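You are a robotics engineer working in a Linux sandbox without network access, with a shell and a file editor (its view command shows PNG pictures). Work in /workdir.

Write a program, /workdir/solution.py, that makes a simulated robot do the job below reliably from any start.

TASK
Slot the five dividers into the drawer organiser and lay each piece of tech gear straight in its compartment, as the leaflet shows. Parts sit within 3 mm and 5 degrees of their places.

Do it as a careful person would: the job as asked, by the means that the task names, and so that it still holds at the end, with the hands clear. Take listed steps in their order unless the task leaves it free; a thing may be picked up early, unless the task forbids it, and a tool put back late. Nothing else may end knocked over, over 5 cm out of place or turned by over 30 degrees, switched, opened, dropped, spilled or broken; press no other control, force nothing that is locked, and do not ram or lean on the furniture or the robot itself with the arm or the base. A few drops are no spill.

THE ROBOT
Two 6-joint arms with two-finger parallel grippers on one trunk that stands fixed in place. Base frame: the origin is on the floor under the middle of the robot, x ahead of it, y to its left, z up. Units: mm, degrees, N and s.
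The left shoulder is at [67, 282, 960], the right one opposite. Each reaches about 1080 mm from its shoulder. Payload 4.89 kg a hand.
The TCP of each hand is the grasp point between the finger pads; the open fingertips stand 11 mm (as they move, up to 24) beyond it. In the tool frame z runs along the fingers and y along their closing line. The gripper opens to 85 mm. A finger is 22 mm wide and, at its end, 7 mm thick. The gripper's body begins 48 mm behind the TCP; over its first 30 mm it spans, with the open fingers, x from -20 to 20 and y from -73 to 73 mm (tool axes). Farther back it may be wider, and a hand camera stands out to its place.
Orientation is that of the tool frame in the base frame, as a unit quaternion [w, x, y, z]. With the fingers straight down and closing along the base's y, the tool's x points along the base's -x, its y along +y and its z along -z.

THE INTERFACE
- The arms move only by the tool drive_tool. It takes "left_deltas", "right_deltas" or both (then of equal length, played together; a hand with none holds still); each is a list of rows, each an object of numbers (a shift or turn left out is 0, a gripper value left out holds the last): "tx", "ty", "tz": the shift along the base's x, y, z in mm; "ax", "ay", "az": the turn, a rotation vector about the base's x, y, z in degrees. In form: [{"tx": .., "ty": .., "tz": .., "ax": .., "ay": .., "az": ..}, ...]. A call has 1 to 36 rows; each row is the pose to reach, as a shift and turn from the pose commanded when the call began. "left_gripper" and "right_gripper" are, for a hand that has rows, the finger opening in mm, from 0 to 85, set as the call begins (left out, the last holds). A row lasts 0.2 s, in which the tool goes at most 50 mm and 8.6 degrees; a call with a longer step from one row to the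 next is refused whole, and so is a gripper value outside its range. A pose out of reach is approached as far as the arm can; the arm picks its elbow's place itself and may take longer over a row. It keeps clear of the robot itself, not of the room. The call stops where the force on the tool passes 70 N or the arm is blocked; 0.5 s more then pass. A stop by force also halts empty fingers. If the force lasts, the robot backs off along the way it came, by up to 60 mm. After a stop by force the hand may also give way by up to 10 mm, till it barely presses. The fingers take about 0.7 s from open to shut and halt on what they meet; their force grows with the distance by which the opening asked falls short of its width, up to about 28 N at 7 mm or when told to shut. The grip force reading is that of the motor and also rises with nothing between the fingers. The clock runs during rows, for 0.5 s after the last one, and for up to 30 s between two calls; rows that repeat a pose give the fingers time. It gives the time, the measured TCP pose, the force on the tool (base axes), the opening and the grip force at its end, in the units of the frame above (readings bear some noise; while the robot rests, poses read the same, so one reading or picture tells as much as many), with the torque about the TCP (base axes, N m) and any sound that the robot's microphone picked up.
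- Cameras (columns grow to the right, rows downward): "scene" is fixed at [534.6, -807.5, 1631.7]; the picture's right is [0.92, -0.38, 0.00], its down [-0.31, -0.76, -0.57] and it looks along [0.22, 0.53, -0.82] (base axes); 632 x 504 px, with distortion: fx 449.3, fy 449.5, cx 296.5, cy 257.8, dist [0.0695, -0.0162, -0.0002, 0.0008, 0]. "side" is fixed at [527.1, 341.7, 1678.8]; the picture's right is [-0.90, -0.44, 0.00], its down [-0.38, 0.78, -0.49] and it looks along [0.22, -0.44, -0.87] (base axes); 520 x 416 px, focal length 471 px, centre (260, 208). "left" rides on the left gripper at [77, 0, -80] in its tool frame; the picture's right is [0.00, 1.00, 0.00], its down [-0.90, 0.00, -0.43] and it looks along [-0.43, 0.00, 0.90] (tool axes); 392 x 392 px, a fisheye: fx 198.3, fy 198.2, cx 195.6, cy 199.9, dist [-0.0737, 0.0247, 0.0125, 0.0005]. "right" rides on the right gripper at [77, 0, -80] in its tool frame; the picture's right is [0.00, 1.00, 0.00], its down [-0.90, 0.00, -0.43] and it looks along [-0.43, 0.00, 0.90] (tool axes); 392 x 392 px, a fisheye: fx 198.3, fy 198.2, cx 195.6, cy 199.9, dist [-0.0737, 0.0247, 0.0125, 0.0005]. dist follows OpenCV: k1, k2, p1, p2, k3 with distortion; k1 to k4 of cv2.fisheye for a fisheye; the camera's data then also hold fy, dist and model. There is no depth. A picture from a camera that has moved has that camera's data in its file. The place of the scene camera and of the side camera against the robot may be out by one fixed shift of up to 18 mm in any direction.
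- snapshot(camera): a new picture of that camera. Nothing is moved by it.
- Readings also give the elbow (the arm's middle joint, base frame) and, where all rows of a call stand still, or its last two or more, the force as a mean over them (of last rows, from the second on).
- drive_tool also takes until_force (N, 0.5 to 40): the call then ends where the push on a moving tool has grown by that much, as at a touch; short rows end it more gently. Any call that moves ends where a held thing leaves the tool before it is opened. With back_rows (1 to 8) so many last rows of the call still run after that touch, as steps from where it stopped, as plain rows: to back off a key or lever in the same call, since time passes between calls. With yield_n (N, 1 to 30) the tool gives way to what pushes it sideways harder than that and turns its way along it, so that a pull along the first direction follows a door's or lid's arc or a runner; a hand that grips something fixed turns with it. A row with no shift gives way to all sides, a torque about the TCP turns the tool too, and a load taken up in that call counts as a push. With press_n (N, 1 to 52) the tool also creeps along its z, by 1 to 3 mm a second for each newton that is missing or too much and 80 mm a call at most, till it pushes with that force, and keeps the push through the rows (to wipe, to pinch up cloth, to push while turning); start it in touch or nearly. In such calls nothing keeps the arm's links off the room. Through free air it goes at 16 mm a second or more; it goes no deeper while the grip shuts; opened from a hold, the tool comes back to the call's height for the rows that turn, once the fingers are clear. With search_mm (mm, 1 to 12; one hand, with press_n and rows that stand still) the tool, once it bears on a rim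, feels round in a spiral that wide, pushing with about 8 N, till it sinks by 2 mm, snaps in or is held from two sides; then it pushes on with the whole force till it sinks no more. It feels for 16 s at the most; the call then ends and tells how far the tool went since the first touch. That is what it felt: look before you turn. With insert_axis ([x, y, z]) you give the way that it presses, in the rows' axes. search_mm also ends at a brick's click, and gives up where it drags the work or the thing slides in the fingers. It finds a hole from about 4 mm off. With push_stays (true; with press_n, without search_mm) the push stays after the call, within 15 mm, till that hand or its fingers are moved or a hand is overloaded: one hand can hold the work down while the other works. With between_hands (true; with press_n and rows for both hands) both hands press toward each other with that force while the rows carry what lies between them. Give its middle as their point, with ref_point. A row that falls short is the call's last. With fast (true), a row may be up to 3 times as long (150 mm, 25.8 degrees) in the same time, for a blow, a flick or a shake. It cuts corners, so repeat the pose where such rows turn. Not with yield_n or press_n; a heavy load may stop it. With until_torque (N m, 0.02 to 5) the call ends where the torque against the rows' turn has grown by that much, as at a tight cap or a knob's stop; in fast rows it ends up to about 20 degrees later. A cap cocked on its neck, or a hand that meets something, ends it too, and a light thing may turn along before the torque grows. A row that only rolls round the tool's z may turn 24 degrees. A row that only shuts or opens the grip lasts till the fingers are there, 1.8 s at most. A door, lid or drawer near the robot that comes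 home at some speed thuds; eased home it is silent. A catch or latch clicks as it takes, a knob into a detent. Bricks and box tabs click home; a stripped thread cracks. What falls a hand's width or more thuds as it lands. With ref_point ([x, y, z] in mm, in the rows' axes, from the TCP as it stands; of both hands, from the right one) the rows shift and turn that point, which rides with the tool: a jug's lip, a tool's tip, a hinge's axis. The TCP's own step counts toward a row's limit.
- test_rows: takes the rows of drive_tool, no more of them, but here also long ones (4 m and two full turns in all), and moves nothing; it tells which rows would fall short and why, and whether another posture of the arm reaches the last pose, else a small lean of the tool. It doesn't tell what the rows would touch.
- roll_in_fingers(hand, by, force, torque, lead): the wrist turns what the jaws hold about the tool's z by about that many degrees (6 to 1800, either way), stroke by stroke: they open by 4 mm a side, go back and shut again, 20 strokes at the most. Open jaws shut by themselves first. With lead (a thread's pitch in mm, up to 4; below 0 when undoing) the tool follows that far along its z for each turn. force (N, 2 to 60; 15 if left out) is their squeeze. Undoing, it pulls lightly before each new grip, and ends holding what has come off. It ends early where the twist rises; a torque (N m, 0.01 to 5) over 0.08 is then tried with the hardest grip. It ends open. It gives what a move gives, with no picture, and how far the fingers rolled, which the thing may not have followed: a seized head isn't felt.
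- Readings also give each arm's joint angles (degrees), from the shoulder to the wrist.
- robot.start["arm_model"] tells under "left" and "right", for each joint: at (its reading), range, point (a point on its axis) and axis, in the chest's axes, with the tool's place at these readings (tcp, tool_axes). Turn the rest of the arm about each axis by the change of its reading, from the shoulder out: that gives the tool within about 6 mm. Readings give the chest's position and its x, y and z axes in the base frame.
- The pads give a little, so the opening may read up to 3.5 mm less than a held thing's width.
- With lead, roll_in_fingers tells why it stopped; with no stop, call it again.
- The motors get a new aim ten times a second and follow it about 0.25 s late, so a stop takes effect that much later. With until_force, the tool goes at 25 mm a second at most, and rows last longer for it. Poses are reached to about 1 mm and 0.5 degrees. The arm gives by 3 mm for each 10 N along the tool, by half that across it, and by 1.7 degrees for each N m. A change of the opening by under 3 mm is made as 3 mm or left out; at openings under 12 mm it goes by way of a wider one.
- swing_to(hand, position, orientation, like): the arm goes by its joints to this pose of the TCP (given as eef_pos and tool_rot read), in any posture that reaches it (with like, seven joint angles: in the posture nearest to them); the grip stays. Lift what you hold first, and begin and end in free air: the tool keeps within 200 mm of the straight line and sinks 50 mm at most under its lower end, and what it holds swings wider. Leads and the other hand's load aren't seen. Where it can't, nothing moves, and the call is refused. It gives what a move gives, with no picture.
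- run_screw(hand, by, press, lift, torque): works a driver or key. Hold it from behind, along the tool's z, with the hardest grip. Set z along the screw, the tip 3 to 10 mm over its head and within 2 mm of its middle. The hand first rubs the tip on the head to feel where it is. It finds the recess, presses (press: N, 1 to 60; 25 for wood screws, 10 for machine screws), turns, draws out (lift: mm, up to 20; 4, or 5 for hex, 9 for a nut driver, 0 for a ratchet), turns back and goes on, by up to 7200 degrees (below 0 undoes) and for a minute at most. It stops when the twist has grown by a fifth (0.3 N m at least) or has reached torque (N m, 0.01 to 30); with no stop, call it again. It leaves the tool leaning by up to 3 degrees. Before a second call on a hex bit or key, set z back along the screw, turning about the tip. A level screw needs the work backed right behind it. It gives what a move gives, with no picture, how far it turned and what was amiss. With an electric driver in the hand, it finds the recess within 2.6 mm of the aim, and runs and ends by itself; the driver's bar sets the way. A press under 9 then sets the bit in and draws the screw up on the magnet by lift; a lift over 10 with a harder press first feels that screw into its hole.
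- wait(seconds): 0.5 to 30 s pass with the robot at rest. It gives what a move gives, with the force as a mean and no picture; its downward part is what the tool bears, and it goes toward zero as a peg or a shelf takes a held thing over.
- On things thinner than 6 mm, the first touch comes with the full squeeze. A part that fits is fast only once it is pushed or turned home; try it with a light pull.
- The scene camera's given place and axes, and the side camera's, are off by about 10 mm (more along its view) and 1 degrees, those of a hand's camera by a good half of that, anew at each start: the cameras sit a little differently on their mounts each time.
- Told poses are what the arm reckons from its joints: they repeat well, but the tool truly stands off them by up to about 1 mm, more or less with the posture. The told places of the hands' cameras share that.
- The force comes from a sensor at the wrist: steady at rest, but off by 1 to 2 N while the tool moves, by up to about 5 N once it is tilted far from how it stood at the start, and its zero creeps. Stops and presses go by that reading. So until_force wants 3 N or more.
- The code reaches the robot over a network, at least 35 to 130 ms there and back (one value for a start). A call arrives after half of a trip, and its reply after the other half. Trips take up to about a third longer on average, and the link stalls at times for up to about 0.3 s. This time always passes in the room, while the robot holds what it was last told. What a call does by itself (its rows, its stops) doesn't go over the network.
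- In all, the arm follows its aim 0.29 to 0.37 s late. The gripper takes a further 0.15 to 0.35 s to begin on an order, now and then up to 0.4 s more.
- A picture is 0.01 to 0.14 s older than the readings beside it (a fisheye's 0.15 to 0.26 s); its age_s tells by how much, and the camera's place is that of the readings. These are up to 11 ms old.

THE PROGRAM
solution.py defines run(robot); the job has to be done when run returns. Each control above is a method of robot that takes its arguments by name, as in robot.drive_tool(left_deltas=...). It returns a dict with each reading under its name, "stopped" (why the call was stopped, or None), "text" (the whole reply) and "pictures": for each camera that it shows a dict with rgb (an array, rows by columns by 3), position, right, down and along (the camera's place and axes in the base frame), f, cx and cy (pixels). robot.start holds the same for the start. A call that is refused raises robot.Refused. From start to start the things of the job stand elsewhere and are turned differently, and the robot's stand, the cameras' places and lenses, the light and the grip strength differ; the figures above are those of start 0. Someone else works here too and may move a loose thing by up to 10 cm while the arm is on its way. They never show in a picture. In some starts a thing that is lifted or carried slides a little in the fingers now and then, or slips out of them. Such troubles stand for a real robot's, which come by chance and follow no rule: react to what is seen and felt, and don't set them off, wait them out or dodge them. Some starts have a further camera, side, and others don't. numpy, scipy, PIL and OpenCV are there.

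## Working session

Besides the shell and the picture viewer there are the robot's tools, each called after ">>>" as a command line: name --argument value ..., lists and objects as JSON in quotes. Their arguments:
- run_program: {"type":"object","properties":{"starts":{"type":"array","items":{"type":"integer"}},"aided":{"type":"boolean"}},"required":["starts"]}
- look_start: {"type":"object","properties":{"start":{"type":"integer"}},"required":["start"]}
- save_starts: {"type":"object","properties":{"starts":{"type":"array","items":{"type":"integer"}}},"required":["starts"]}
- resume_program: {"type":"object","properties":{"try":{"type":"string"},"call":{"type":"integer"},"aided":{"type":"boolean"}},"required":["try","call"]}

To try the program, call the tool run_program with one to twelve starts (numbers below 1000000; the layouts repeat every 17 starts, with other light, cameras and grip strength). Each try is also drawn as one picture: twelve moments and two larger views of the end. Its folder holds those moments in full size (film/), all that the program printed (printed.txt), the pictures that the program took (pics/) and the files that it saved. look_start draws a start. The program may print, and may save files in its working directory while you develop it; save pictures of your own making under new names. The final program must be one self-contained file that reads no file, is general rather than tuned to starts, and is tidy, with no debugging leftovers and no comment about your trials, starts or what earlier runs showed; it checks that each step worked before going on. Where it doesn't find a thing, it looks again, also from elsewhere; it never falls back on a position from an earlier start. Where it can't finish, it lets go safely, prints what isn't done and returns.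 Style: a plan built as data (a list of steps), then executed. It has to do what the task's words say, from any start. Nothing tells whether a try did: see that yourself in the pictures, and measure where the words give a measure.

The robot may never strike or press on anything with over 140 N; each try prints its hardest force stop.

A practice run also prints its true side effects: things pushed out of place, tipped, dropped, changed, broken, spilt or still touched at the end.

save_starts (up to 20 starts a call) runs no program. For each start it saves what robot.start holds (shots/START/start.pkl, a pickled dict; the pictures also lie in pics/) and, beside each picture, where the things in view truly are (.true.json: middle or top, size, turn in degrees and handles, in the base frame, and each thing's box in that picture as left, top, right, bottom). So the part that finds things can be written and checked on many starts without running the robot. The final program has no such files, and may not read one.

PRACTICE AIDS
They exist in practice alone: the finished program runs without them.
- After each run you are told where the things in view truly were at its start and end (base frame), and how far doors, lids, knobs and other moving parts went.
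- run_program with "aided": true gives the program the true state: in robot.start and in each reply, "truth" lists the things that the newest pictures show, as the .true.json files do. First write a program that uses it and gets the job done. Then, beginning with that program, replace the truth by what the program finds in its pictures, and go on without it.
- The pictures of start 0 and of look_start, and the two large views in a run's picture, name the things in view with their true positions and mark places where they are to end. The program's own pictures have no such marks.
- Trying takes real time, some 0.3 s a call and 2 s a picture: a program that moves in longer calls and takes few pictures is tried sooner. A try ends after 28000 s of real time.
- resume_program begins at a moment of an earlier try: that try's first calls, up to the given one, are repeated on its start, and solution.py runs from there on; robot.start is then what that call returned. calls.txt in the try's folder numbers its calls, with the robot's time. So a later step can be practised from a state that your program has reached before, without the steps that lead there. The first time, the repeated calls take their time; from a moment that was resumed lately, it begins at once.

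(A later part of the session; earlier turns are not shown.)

View /workdir/v1.png

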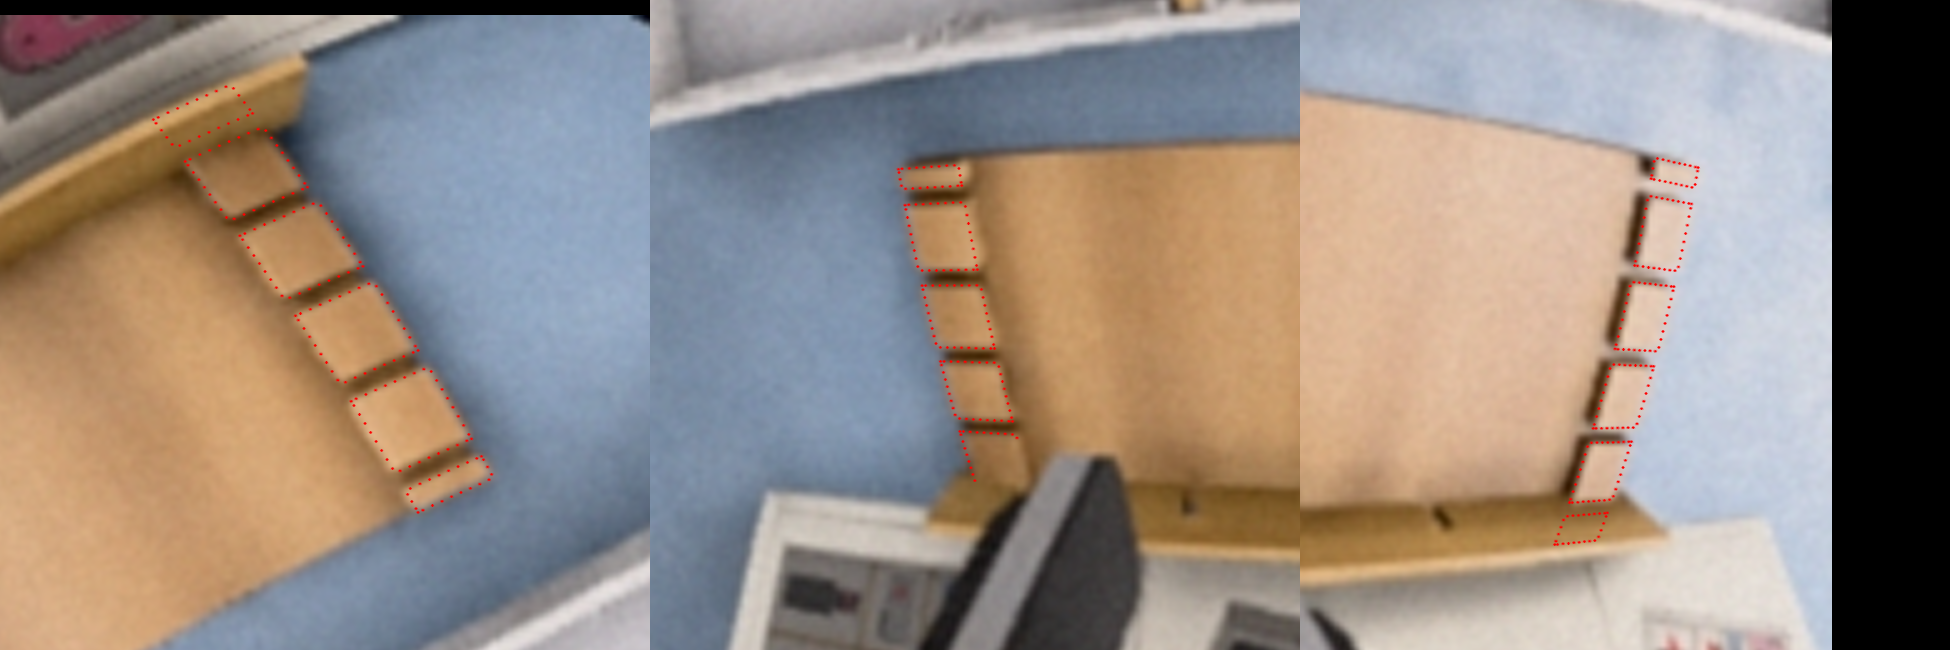

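```bash
cd /workdir && wc -l parts/*.py && cat build.sh
```

```text
  240 parts/a_geometry.py
  198 parts/b_vision.py
  142 parts/c_things.py
  136 parts/d_arm.py
  113 parts/e_finding.py
  129 parts/e_hunting.py
  176 parts/f_grasps.py
  249 parts/g_job.py
  288 parts/h_job.py
 1671 total
cat parts/[a-z]_*.py > core.py
```

```bash
cd /workdir && cat parts/a_geometry.py parts/b_vision.py parts/c_things.py
```

```text
"""Slots five dividers into a drawer organiser and lays twelve pieces of gear in it.

Every thing is found by fitting the edges of its known shape to pictures from the hand
cameras, which are first calibrated on the organiser's rim. Units: mm, degrees, N.
"""
import itertools
from contextlib import suppress
from dataclasses import dataclass, replace
from functools import cached_property, lru_cache

import cv2
import numpy as np
from scipy.optimize import least_squares
from scipy.spatial import ConvexHull
from scipy.spatial.transform import Rotation

TABLE = 740.0
UP = np.array([0.0, 0.0, 1.0])
CUBE_TURNS = Rotation.create_group("O").as_matrix().round()


class Trouble(Exception):
    """A step can't be finished."""


class Setback(Trouble):
    """An attempt has failed, but another may work."""


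class Moved(Setback):
    """A thing seems to have left its place while the hand came."""


# ---------------------------------------------------------------- frames and shapes

def turn(x=0.0, y=0.0, z=0.0):
    """The rotation matrix of a rotation vector in degrees."""
    return cv2.Rodrigues(np.radians(np.array([x, y, z], float)))[0]


def rotvec(matrix):
    return Rotation.from_matrix(matrix).as_rotvec(degrees=True)


def wrap(angle, period=360.0):
    return (angle + period / 2) % period - period / 2


def unit(vectors):
    return vectors / (np.linalg.norm(vectors, axis=-1, keepdims=True) + 1e-12)


class Frame:
    """A rigid pose. Calling it carries points from its own axes into the outer ones."""

    def __init__(self, p=(0, 0, 0), R=np.eye(3)):
        self.p = np.array(p, float)
        self.R = R

    def __call__(self, points):
        return np.asarray(points, float) @ self.R.T + self.p

    def __matmul__(self, inner):
        return Frame(self(inner.p), self.R @ inner.R)

    def inverse(self):
        return Frame(-self.p @ self.R, self.R.T)

    def shifted(self, shift):
        return Frame(self.p + shift, self.R)

    def at_height(self, z):
        return Frame([*self.p[:2], z], self.R)

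    @property
    def yaw(self):
        return np.degrees(np.arctan2(self.R[1, 0], self.R[0, 0]))


def flat(x, y, yaw=0.0, z=0.0):
    return Frame([x, y, z], turn(z=yaw))


def nudge(six):
    return Frame(six[:3], turn(*six[3:]))


def about(point, motion):
    """The motion with its turn made round the point."""
    return Frame(point) @ motion @ Frame(-point)


def offset(pose, goal, period=360):
    """How far (mm) and by how much turned (degrees) a pose lies from a goal, seen from above."""
    between = goal.inverse() @ pose
    return np.hypot(*between.p[:2]), abs(wrap(between.yaw, period))


class Solid:
    """A convex body with points along its edges."""

    def __init__(self, corners, spacing=3.0):
        self.corners = np.array(corners, float)
        hull = ConvexHull(self.corners)
        self.planes = np.unique(hull.equations.round(6), axis=0)
        points, tangents, faces, lengths = [], [], [], []
        for face, (triangle, neighbours) in enumerate(zip(hull.simplices, hull.neighbors)):
            for k, other in enumerate(neighbours):
                pair = hull.equations[[face, other]]
                if other < face or pair[0, :3] @ pair[1, :3] > 0.99999:
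                    continue
                a, b = self.corners[np.delete(triangle, k)]
                length = np.linalg.norm(b - a)
                count = int(np.ceil(length / spacing))
                points += [a + (b - a) * (i + 0.5) / count for i in range(count)]
                tangents += [(b - a) / length] * count
                faces += [pair] * count
                lengths += [length / count] * count
        self.points, self.tangents = np.array(points), np.array(tangents)
        self.faces, self.lengths = np.array(faces), np.array(lengths)
        self.sharp = (self.faces[:, 0, :3] * self.faces[:, 1, :3]).sum(1) < 0.3

    def keep(self, chosen):
        """Forgets all but the chosen edge points."""
        for name in ("points", "tangents", "faces", "lengths", "sharp"):
            setattr(self, name, getattr(self, name)[chosen])

    def depth(self, points):
        """Roughly the distance from the surface, negative inside."""
        return (points @ self.planes[:, :3].T + self.planes[:, 3]).max(-1)

    def span(self, eye, points, margin=0.0):
        """Where the rays from the eye (0) through the points (1) enter and leave the body."""
        height = self.planes[:, :3] @ eye + self.planes[:, 3] - margin
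        rate = (points - eye) @ self.planes[:, :3].T
        cut = -height / np.where(np.abs(rate) < 1e-9, 1e-9, rate)
        return np.where(rate <= -1e-9, cut, 0).max(-1), np.where(rate > -1e-9, cut, 9).min(-1)

    def hides(self, eye, points, margin=0.0):
        enter, leave = self.span(eye, points, margin)
        return (enter < leave) & (enter < 1)


def box(xs, ys, zs, spacing=3.0):
    return Solid(list(itertools.product(xs, ys, zs)), spacing)


def block(length, width, height, spacing=3.0):
    """A box that stands on its frame's origin."""
    return box((-length / 2, length / 2), (-width / 2, width / 2), (0, height), spacing)


def rounded(xs, ys, zs, radius):
    """A box with rounded edges."""
    low, high = np.transpose([xs, ys, zs])
    ways = unit(np.array([w for w in itertools.product((0, 1, 2), repeat=3) if 2 in w], float))
    return Solid([np.where(side, high - radius + radius * way, low + radius - radius * way)
                  for side in itertools.product((0, 1), repeat=3) for way in ways])


def lathe(profile, y, z):
    """A round body along x; the profile lists (x, radius)."""
    angles = np.radians(np.arange(0, 360, 15))
    return Solid([(x, y + r * np.cos(a), z + r * np.sin(a)) for x, r in profile for a in angles])


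def clearance(points, obstacles):
    """The least gap, up to 15 mm, between the points and a list of (solid, frame)."""
    least = 15.0
    for solid, frame in obstacles:
        local = frame.inverse()(points)
        near = ((local > solid.corners.min(0) - least) & (local < solid.corners.max(0) + least)).all(1)
        if near.any():
            least = min(least, solid.depth(local[near]).min())
    return least


@dataclass(eq=False)
class Shape:
    """Solids that move as one. bright gives colour weights by which they outshine all that lies round them."""
    solids: list
    bright: tuple = None
    inner_edges: bool = False

    def edges(self, eye):
        """The edge points that show from the eye, their tangents, outward ways and lengths."""
        found = []
        for solid in self.solids:
            facing = solid.faces[:, :, :3] @ eye + solid.faces[:, :, 3] > 0
            keep = facing[:, 0] != facing[:, 1]
            if not self.bright:
                keep |= facing.all(1) & solid.sharp
            points = solid.points[keep]
            shows = np.ones(len(points), bool)
            for other in self.solids:
                if other is not solid:
                    enter, leave = other.span(eye, points, 0.2)
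                    shows &= (enter > leave) | (self.inner_edges & (enter > 1))
            outward = solid.faces[keep][:, :, :3].sum(1)
            found.append(np.c_[points, solid.tangents[keep], outward, solid.lengths[keep]][shows])
        found = np.vstack(found)
        return found[:, :3], found[:, 3:6], found[:, 6:9], found[:, 9]


# ---------------------------------------------------------------- the hand's own shape

DOWN = np.diag([-1.0, 1.0, -1.0])
CAMERA_IN_TOOL = Frame([77, 0, -80], np.array([[0, 1, 0], [-0.903, 0, -0.429], [-0.429, 0, 0.903]]).T)


def tool_axes(yaw, pitch=0.0, roll=0.0):
    """Fingers down, swung by pitch in the plane of the pads and by roll across it."""
    return turn(z=yaw) @ turn(x=roll) @ turn(y=-pitch) @ DOWN


def tip_length(opening):
    """How far the fingertips stand beyond the TCP."""
    return float(np.interp(opening, [0, 20, 40, 50, 60, 72, 85], [24.3, 24.1, 22.6, 21, 18.8, 15.5, 11]))


@lru_cache(maxsize=None)
def gripper_solids(opening):
    """Fingers, links, palm, wrist and the two housings at a whole-numbered opening."""
    inner, tip, knuckle = opening / 2, tip_length(opening), 63 + opening / 8.5
    finger = [(inner, tip), (inner + 7, tip), (inner + 10.5, tip - 7), (inner + 11, tip - 38), (inner, tip - 38)]
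    links = [(inner, tip - 38), (inner + 25, tip - 40), (knuckle, -62), (knuckle, -90), (min(inner, 15), -90)]
    solids = [Solid([(x, side * y, z) for x in (-half, half) for y, z in outline], spacing)
              for side in (-1, 1) for outline, half, spacing in ((finger, 11, 2.5), (links, 19, 8))]
    return solids + [box((-20, 20), (-27, 27), (-90, -48), 8), box((-58, 38), (-36, 36), (-290, -83), 15),
                     box((62, 101), (-16, 16), (-116, -82), 10)]


@lru_cache(maxsize=None)
def gripper_points(opening):
    return np.vstack([np.r_[solid.points, solid.corners] for solid in gripper_solids(opening)])


def hand_clearance(tool, opening, obstacles):
    return clearance(tool(gripper_points(round(opening))), obstacles)

# ---------------------------------------------------------------- pictures and edge fitting

def lookup(image, pixels, mode=cv2.INTER_LINEAR):
    """The image's values at an array of (column, row) places."""
    places = np.asarray(pixels, np.float32).reshape(-1, 2)
    count = len(places)
    places = np.r_[places, np.zeros((1024 - count % 1024, 2), np.float32)].reshape(-1, 1024, 2)
    values = cv2.remap(image, places, None, mode, borderMode=cv2.BORDER_REPLICATE)
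    return values.reshape(-1, *image.shape[2:])[:count].reshape(np.shape(pixels)[:-1] + image.shape[2:])


def ways(normals):
    """Which of 16 ways round the picture each normal points."""
    return (np.arctan2(normals[:, 1], normals[:, 0]) * 8 / np.pi).round().astype(int)


class View:
    """One picture from a hand's fisheye camera."""

    def __init__(self, picture, arm, tray):
        self.rgb = picture["rgb"].astype(np.float32)
        self.focal = np.array([picture["f"], picture["fy"]])
        self.centre = np.array([picture["cx"], picture["cy"]])
        self.bend = np.r_[np.array(picture["dist"])[::-1], 1]
        axes = np.array([picture["right"], picture["down"], picture["along"]]).T
        self.told = arm.bias @ Frame(picture["position"], Rotation.from_matrix(axes).as_matrix())
        self.camera, self.tool, self.opening, self.tray = self.told @ arm.mount, arm.pose, arm.opening, tray
        self.novelty = np.ones((8, *self.rgb.shape[:2]), np.float32)
        self.kept_maps = {}

    def project(self, points):
        """The pixels of points that are given in the camera's axes."""
        radius = np.hypot(points[..., 0], points[..., 1]) + 1e-9
        angle = np.arctan2(radius, points[..., 2])
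        scale = angle * np.polyval(self.bend, np.minimum(angle, 1.4) ** 2) / radius
        return self.centre + self.focal * points[..., :2] * scale[..., None]

    def pixels(self, points):
        return self.project(self.camera.inverse()(points))

    def inside(self, pixels):
        limit = np.array(self.rgb.shape[1::-1]) - 5
        return ((pixels > 4) & (pixels < limit)).all(-1) & (np.linalg.norm(pixels - self.centre, axis=-1) < 200)

    def shows(self, points, screens=()):
        """Which points lie in the picture, behind neither the gripper nor a (solid, frame) of screens."""
        shown = self.inside(self.pixels(points))
        fingers = [(solid, self.tool) for solid in gripper_solids(round(self.opening))[:5]]
        for margin, bodies in ((2.5, fingers), (1.5, screens)):
            for solid, frame in bodies:
                local = frame.inverse()
                shown &= ~solid.hides(local(self.camera.p), local(points), margin)
        return shown

    def edges(self, shape, in_camera, screens=()):
        """The shape's visible edge points, with their pixels, outward normals and lengths in pixels."""
        points, tangents, outward, lengths = shape.edges(in_camera.inverse().p)
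        pixels = self.project(in_camera(points))
        along = self.project(in_camera(points + tangents)) - pixels
        normals = unit(along)[:, ::-1] * [1, -1]
        sides = ((self.project(in_camera(points + outward)) - pixels) * normals).sum(1)
        normals *= np.where(sides < 0, -1, 1)[:, None]
        keep = self.shows((self.camera @ in_camera)(points), screens)
        return points[keep], pixels[keep], normals[keep], (lengths * np.linalg.norm(along, axis=1))[keep]

    def discount(self, known):
        """Makes the edges of a list of known (shape, frame) count for less."""
        for shape, frame in known:
            _, pixels, normals, lengths = self.edges(shape, self.camera.inverse() @ frame)
            halves = normals[:, ::-1] * [1, -1] * lengths[:, None] / 2
            lines = (np.stack([pixels - halves, pixels + halves], 1) * 4).round().astype(np.int32)
            for way, layer in enumerate(self.novelty):
                cv2.polylines(layer, list(lines[np.abs(wrap(ways(normals) - way, 8)) < 2]), False, 0.3, 3, shift=2)

    def edge_maps(self, shape, slack):
        """For 16 outward ways, how clear an edge of the shape lies within slack of each pixel (0 to 1)."""
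        slack = round(slack)
        if (shape.bright, slack) in self.kept_maps:
            return self.kept_maps[shape.bright, slack]
        smooth = cv2.GaussianBlur(self.rgb, (0, 0), 0.8)
        du, dv = (cv2.Sobel(smooth, cv2.CV_32F, *way, scale=1 / 8) for way in ((1, 0), (0, 1)))
        disc = cv2.getStructuringElement(cv2.MORPH_ELLIPSE, (2 * slack + 1,) * 2)
        inside = self.inside(np.stack(np.indices(du.shape[:2])[::-1], -1))
        maps = []
        for way, angle in enumerate(np.radians(np.arange(16) * 22.5)):
            c, s = np.float32([np.cos(angle), np.sin(angle)])
            sharpness = contrast(du * c + dv * s, shape) - np.linalg.norm(du * s - dv * c, axis=-1)
            clear = np.tanh(np.maximum(sharpness, 0) / (25 if shape.bright else 14)) * inside * self.novelty[way % 8]
            maps.append(cv2.GaussianBlur(cv2.dilate(clear, disc), (0, 0), 0.5 + 0.3 * slack))
        return self.kept_maps.setdefault((shape.bright, slack), np.array(maps))

    @cached_property
    def table_colour(self):
        spots = self.tray([(x, y, 0) for x in range(-100, 300, 12) for y in range(-500, 500, 12) if abs(y) > 200])
        remoteness = np.linalg.norm(spots - self.camera.p, axis=1) + 1000 * ~self.shows(spots)
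        return np.median(lookup(self.rgb, self.pixels(spots[np.argsort(remoteness)[:500]])), axis=0)

    def tints(self, pixels):
        """The pixels' colours against the table's: red less green, blue less green, and lightness."""
        red, green, blue = np.moveaxis((lookup(self.rgb, pixels) + 10) / (self.table_colour + 10), -1, 0)
        mean = (red + green + blue) / 3
        return np.stack([(red - green) / mean, (blue - green) / mean, np.log(mean) / 2], -1)


def contrast(change, shape):
    """How much of an edge of this shape an outward change of colour is."""
    return -change @ np.float32(shape.bright) if shape.bright else np.linalg.norm(change, axis=-1)


def search(shape, views, guess, reach, step, yaws, lifts=(0,), screens=()):
    """The pose on a grid round the guess at which most of the shape's edges show."""
    xs, ys = (np.arange(-(r // step), r // step + 1) * step for r in np.broadcast_to(reach, 2))
    shifts = np.array(list(itertools.product(xs, ys, lifts))) @ guess.R.T
    scores = np.zeros((len(yaws), len(shifts)))
    for view in views:
        to_camera = view.camera.inverse()
        maps = view.edge_maps(shape, 0.6 * step * view.focal[0] / np.linalg.norm(to_camera(guess.p)))
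        for score, yaw in zip(scores, yaws):
            in_camera = to_camera @ guess @ flat(0, 0, yaw)
            points, _, normals, lengths = view.edges(shape, in_camera, screens)
            thin = slice(None, None, 1 + len(points) // 100)
            pixels = view.project(in_camera(points[thin]) + (shifts @ to_camera.R.T)[:, None])
            column, row = np.clip(pixels.round().astype(int), 0, maps.shape[1] - 1).transpose(2, 0, 1)
            score += maps[ways(normals[thin]), row, column] @ lengths[thin] / (lengths[thin].sum() + 20)
    row, column = np.unravel_index(scores.argmax(), scores.shape)
    return (guess @ flat(0, 0, yaws[row])).shifted(shifts[column])


def match_edges(view, shape, in_camera, reach, screens):
    """For each visible edge point, the sharpest edge of the picture within reach (pixels) of it."""
    points, pixels, normals, lengths = view.edges(shape, in_camera, screens)
    offsets = np.arange(-reach - 0.75, reach + 0.76, 0.25)
    sideways = np.array([-1.2, 0, 1.2])[:, None, None, None] * (normals[:, ::-1] * [1, -1])[:, None]
    places = pixels[:, None] + offsets[:, None] * normals[:, None] + sideways
    colours = lookup(view.rgb, places, cv2.INTER_CUBIC).mean(0)
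    sharpness, offsets = contrast(colours[:, 4:] - colours[:, :-4], shape), offsets[2:-2]
    before, middle, after = sharpness[:, :-2], sharpness[:, 1:-1], sharpness[:, 2:]
    peaks = middle * (middle >= before) * (middle > after) * np.exp(-0.5 * (offsets[1:-1] / reach) ** 2)
    best = np.arange(len(points)), peaks.argmax(1)
    between = (before - after)[best] / np.minimum(2 * (before - 2 * middle + after)[best], -1e-6)
    found = pixels + (offsets[1:-1][best[1]] + 0.25 * np.clip(between, -0.5, 0.5))[:, None] * normals
    trust = np.clip((middle[best] - 5) / 25, 0, 1) * (peaks[best] > 0)
    column, row = pixels.round().astype(int).T
    return points, found, normals, lengths, trust, view.novelty[ways(normals) % 8, row, column]


def align(shape, views, in_cameras, spreads, reaches=(3, 2, 1.5, 1.5), screens=(), start=0):
    """Finds the numbers x for which the shape, at in_cameras(x), lies on the edges in the views.

    spreads tells how far each number may be from 0. Also gives the share of the visible
    outline that lies on an edge, and that outline's length in pixels.
    """
    x = np.zeros(len(spreads)) + start
    prior = np.diag(1 / np.square(spreads, dtype=float))
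    for reach in reaches:
        matches = [match_edges(view, shape, pose, reach, screens) for view, pose in zip(views, in_cameras(x))]
        lengths, trust, novelty = (np.concatenate([match[k] for match in matches]) for k in (3, 4, 5))

        def misses(numbers):
            return np.concatenate([((view.project(pose(points)) - found) * normals).sum(1)
                                   for view, pose, (points, found, normals, *_)
                                   in zip(views, in_cameras(numbers), matches)])

        miss = misses(x)
        slopes = np.stack([(misses(x + change) - miss) * 100 for change in np.eye(len(x)) / 100], 1)
        left = miss
        for _ in range(6):
            weights = lengths * trust * novelty / (1 + (left / (0.3 * reach)) ** 2) ** 2
            step = -np.linalg.solve(slopes.T * weights @ slopes + prior, slopes.T * weights @ miss + prior @ x)
            left = miss + slopes @ step
        x += step
    on_edge = (np.abs(left) < 0.9) & (trust > 0.1)
    return x, lengths @ (on_edge * novelty) / (lengths.sum() + 1e-9), lengths.sum()


def settle(shape, views, guess, reaches=(3, 2, 1.5, 1.5), screens=(), spreads=(10, 10, 10)):
    """The flat pose near the guess that fits the views best, and the share of edges that it explains."""
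    cameras = [view.camera.inverse() for view in views]
    x, share, length = align(shape, views, lambda x: [camera @ guess @ flat(*x) for camera in cameras],
                             spreads, reaches, screens)
    return guess @ flat(*x), share * (length > 40)


def calibrate(shape, views, guess):
    """Finds where one hand's camera truly sits and where the shape stands, from views of all sides."""
    def in_cameras(x):
        return [(view.told @ nudge(x[:6])).inverse() @ guess @ flat(*x[6:]) for view in views]

    def misses(x):
        return np.r_[np.ravel([pose(corners) for pose in in_cameras(x)]) - np.ravel(seen), 4 * x / spreads]

    spreads, corners = np.array([8, 8, 14, 1, 1, 1, 30, 30, 5]), shape.solids[0].corners
    seen = [(view.camera.inverse() @ search(shape, [view], guess, 42, 6, (-3, 0, 3), range(-27, 28, 9)))(corners)
            for view in views]
    start = least_squares(misses, np.zeros(9), loss="soft_l1", f_scale=4).x
    x, share, _ = align(shape, views, in_cameras, spreads, (8, 6, 4, 3, 2, 1.5, 1.5), start=start)
    return nudge(x[:6]), guess @ flat(*x[6:]), share


# ---------------------------------------------------------------- the things of the job
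# The organiser's frame lies under its middle, with x away from the robot and y to the left.
# Every loose thing's frame lies under its middle too, with x along its length.

FLOOR, RIM = 4.0, 34.0
NOTCHES = (-64.4, 0, 64.4)
WHITE, WOOD = (0.9, 0.55, 0.25), (1.0, 0.3, -0.55)
TRAY = Shape([block(240, 364, RIM, 5)], WHITE)
TRAY_WALLS = [box(xs, ys, (0, RIM)) for side in (-1, 1)
              for xs, ys in (((116 * side, 120 * side), (-182, 182)), ((-120, 120), (178 * side, 182 * side)))]
GROUNDS = [box((-900, 900), (-900, 900), (-99, 0), 999), block(240, 364, FLOOR, 999)]


@dataclass(eq=False)
class Thing:
    """A part to be moved. place is where it belongs in the organiser, pose where it was last seen."""
    name: str
    size: tuple
    shape: Shape
    place: Frame
    tint: tuple             # its colour against the table's, see View.tints
    mark: tuple = None      # a line that tells its ends apart: middle, half its run, step aside, colour weights
    period: int = 180       # the turn after which it lies as the leaflet shows again
    grip: tuple = None      # where the fingers take it: x, y, width there, height of the fingertips
    play: float = 12        # how far along it the fingers may be from there
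    soft: bool = False
    crest: Shape = None     # a divider's top face
    slot: Frame = None      # where a divider stands in the rack, till it is touched
    pose: Frame = None
    last: np.ndarray = None  # where to look first for it while its pose isn't known
    face: np.ndarray = None  # the pattern on its top, as first seen
    failures: tuple = ()    # the tool's poses at which it couldn't be taken

    def __post_init__(self):
        self.grip = self.grip or (0, 0, self.size[1], 5)
        self.middle = self.size[2] / 2 * UP
        self.bulk = block(*self.size, spacing=5)
        self.body = [self.bulk] if self.crest else self.shape.solids
        self.skin = np.vstack([np.r_[solid.points, solid.corners] for solid in self.body])

    def lying(self, pose):
        """Its frame and size as if the face that the pose has lowest were its bottom."""
        axes = max(CUBE_TURNS, key=lambda axes: 1e6 * (pose.R @ axes)[2, 2] + self.size @ np.abs(axes[:, 0]) + np.trace(axes) / 9)
        size = self.size @ np.abs(axes)
        return Frame(self.middle - axes[:, 2] * size[2] / 2, axes), size

    @property
    def upright(self):
        return self.pose.R[2, 2] > 0.99999


def top_strips(length, notches):
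    """A divider's top face, between its notches."""
    ends = [-length / 2, *(x + side for x in notches for side in (-4.3, 4.3)), length / 2]
    return [box(xs, (-2, 2), (27.95, 28), 2.5) for xs in zip(ends[::2], ends[1::2])]


def board(length, notches, heights):
    """A divider's halves; the heights are of its plain edge, its notches' root, their throat and their mouth."""
    ends = [(-length / 2, 0), *((x, side) for x in notches for side in (-1, 1)), (length / 2, 0)]
    teeth = [[(x + side * gap, z) for x, side in pair for gap, z in zip((2.3, 2.3, 4.3), heights[1:])]
             for pair in zip(ends[::2], ends[1::2])]
    back = itertools.product((-length / 2, length / 2), heights[:2])
    return Shape([Solid([(x, y, z) for x, z in outline for y in (-2, 2)], 4) for outline in (back, *teeth)])


def dividers():
    """The five dividers, in the order of the leaflet and of the rack."""
    long = board(354, NOTCHES, (0, 14, 24, 28)), Shape(top_strips(354, NOTCHES), WOOD)
    short = board(230, (-32, 32), (28, 14, 4, 0)), Shape(top_strips(230, ()), WOOD)
    slots = (flat(0, 24 * k) for k in range(5))
    return [Thing(f"{kind} divider {number}", (length, 4, 28), shape, place, (0.24, -0.33, 0.04),
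                  grip=(0, 0, 4, 8), play=72, crest=crest, slot=next(slots))
            for kind, length, (shape, crest), places in (
                ("long", 354, long, [flat(x, 0, -90, FLOOR) for x in (-32, 32)]),
                ("short", 230, short, [flat(0, y, 0, FLOOR) for y in NOTCHES[::-1]]))
            for number, place in enumerate(places, 1)]


RACK_PARTS = [box(xs, (-15, 111), (-4, top)) for xs, top in (((-102, -82), 16), ((-102, 102), 0), ((82, 102), 16))]
LEAFLET = Shape([Solid([(x + t, y, z) for x, z in ((0, 0), (148, 257)) for t in (0, 1) for y in (-210, 210)], 6)], WHITE)
LEAFLET_STAND = Solid([(x, y, z) for x, z in ((0, 0), (148, 257), (180, 0)) for y in (-210, 210)], 50)


def cell(row, column, yaw):
    """A compartment's middle; rows count from the far one, columns from the left."""
    return flat((75, 0, -75)[row], (122, 32, -32, -122)[column], yaw, FLOOR)


def pebble(length, width, height, radius):
    return rounded((-length / 2, length / 2), (-width / 2, width / 2), (0, height), radius)


def loft(stations):
    """A domed body along x; the stations list (x, half width, height)."""
    section = ((0.98, 0), (1, 0.27), (0.88, 0.6), (0.71, 0.85), (0.29, 1))
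    return Solid([(x, side * half * y, height * z) for x, half, height in stations
                  for side in (-1, 1) for y, z in section])


def gear():
    """The twelve pieces, in the order of the leaflet's steps 4 and 5."""
    stations = [(-47.5, 2.5, 9.7), (-45, 10.2, 14.3), (-39, 18.3, 21.2), (-30, 24.4, 26), (-18, 28, 30.7), (-3, 25.5, 31.4),
                (14, 24.5, 25), (32, 24.8, 21.4), (43, 21.4, 16.7), (47.5, 12.7, 10.6)]
    mouse = [loft(stations[:6]), loft(stations[5:]),
             Solid([(x, side * y, z) for x, y in ((-33, 22.2), (-19, 28.2), (7, 25)) for side in (-1, 1) for z in (12, 15.5)])]
    clamp = [block(59, 29.6, 14.4), box((-29.5, -21), (-14.8, 14.8), (14.4, 32.3)),
             box((21, 29.5), (-14.8, 14.8), (14.4, 32.3)), box((-19.5, 19.5), (-11.4, 11.4), (14.4, 14.9))]
    tripod = [rounded((-48.8, 16), (-12.5, 12.5), (0, 12.6), 3), rounded((-48.8, 16), (-5.9, 5.9), (9.6, 25.7), 3),
              rounded((13.8, 32.5), (-12.6, 12.6), (0, 26), 3.5), lathe([(32.5, 10.6), (40.7, 10.6)], 0, 13)]
    camera = [rounded((-30, 30), (-10.2, 15.5), (0, 42.5), 5.3), rounded((3, 26.2), (-15.4, -7), (15.2, 37.5), 2)]
    microphone = [lathe([(-46.6, 10.3), (-15.4, 10.3)], 0, 17.5), box((-40.5, -21.2), (-9.2, 9.2), (0, 2)),
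                  lathe([(-16.4, 15.5), (-14.4, 17.5), (39.2, 17.5), (44.6, 15), (47.1, 9.4)], 0, 17.5)]
    charger = [pebble(30, 30, 35.5, 3.5), box((-6, 6), (-2.3, 2.3), (35.5, 35.6))]
    return [
        Thing("green carton", (88, 50, 34), Shape([block(88, 50, 34)]), cell(0, 0, -90), (-0.09, -0.18, 0.07),
              grip=(0, 0, 50, 10), soft=True),
        Thing("white carton", (96, 30, 24), Shape([block(96, 30, 24)]), cell(1, 0, -90), (0.14, -0.13, 0.1),
              soft=True),
        Thing("mouse", (95, 56, 31), Shape(mouse), cell(2, 0, -90), (0.58, 0.06, 0.1),
              ((18, 0, 25), (14, 0, -3), (0, 11, -1), (-1, 0, 0)), 360, (-15, 0, 55.5, 3), play=4),
        Thing("battery case", (58, 33, 20), Shape([pebble(58, 33, 20.3, 3)]), cell(0, 1, 0), (0.77, -0.4, 0),
              grip=(0, 0, 33, 4), play=8),
        Thing("charger", (30, 30, 36), Shape(charger, inner_edges=True), cell(1, 1, -90), (0.14, -0.12, 0.1),
              ((0, 0, 35.5), (6, 0, 0), (0, 5, 0), (-1, 0, 0)), grip=(0, 0, 30, 12), play=0),
        Thing("phone clamp", (60, 32, 33), Shape(clamp, inner_edges=True), cell(2, 1, 0), (-0.15, 0.3, -0.14),
              grip=(0, 0, 32, 3), play=8),
        Thing("card safe", (62, 32, 21), Shape([pebble(62, 32, 21, 6)]), cell(0, 2, 0), (0.28, -0.46, 0.03),
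              grip=(0, 0, 32, 4), play=8),
        Thing("earbud case", (44, 32, 26), Shape([pebble(44, 32, 25.5, 8.5)]), cell(1, 2, -90), (-0.8, -0.16, -0.05),
              ((9, 0, 25.5), (0, 8, 0), (2.5, 0, 0), (0, -1, 0)), 360, play=3),
        Thing("action camera", (60, 32, 42), Shape(camera), cell(2, 2, 0), (0.1, -0.1, 0.05),
              ((-15, 3, 42), (0, 3, 0), (9, 0, 0), (1, -1, 0)), 360, (-11, 3, 26, 18), play=1),
        Thing("power bank", (92, 50, 24), Shape([pebble(91, 50, 23.5, 5.5)]), cell(0, 3, -90), (0.46, 0.52, -0.09),
              ((30.5, 0, 24), (0, 10, 0), (5, 0, 0), (0, 1, 0)), 360, play=6),
        Thing("tripod", (98, 26, 26), Shape(tripod), cell(1, 3, -90), (1.2, -0.11, -0.1),
              ((22, 0, 25), (0, 4, 0), (14, 0, 0), (-1, 0, 0)), 360, (6, 0, 26, 2.5), play=6),
        Thing("microphone", (94, 35, 35), Shape(microphone), cell(2, 3, -90), (0.15, -0.07, -0.47),
              ((-36, 0, 27), (0, 5, 0), (7, 0, 0), (1, -1, 0)), 360, (4, 0, 35, 7), play=8),
    ]
```

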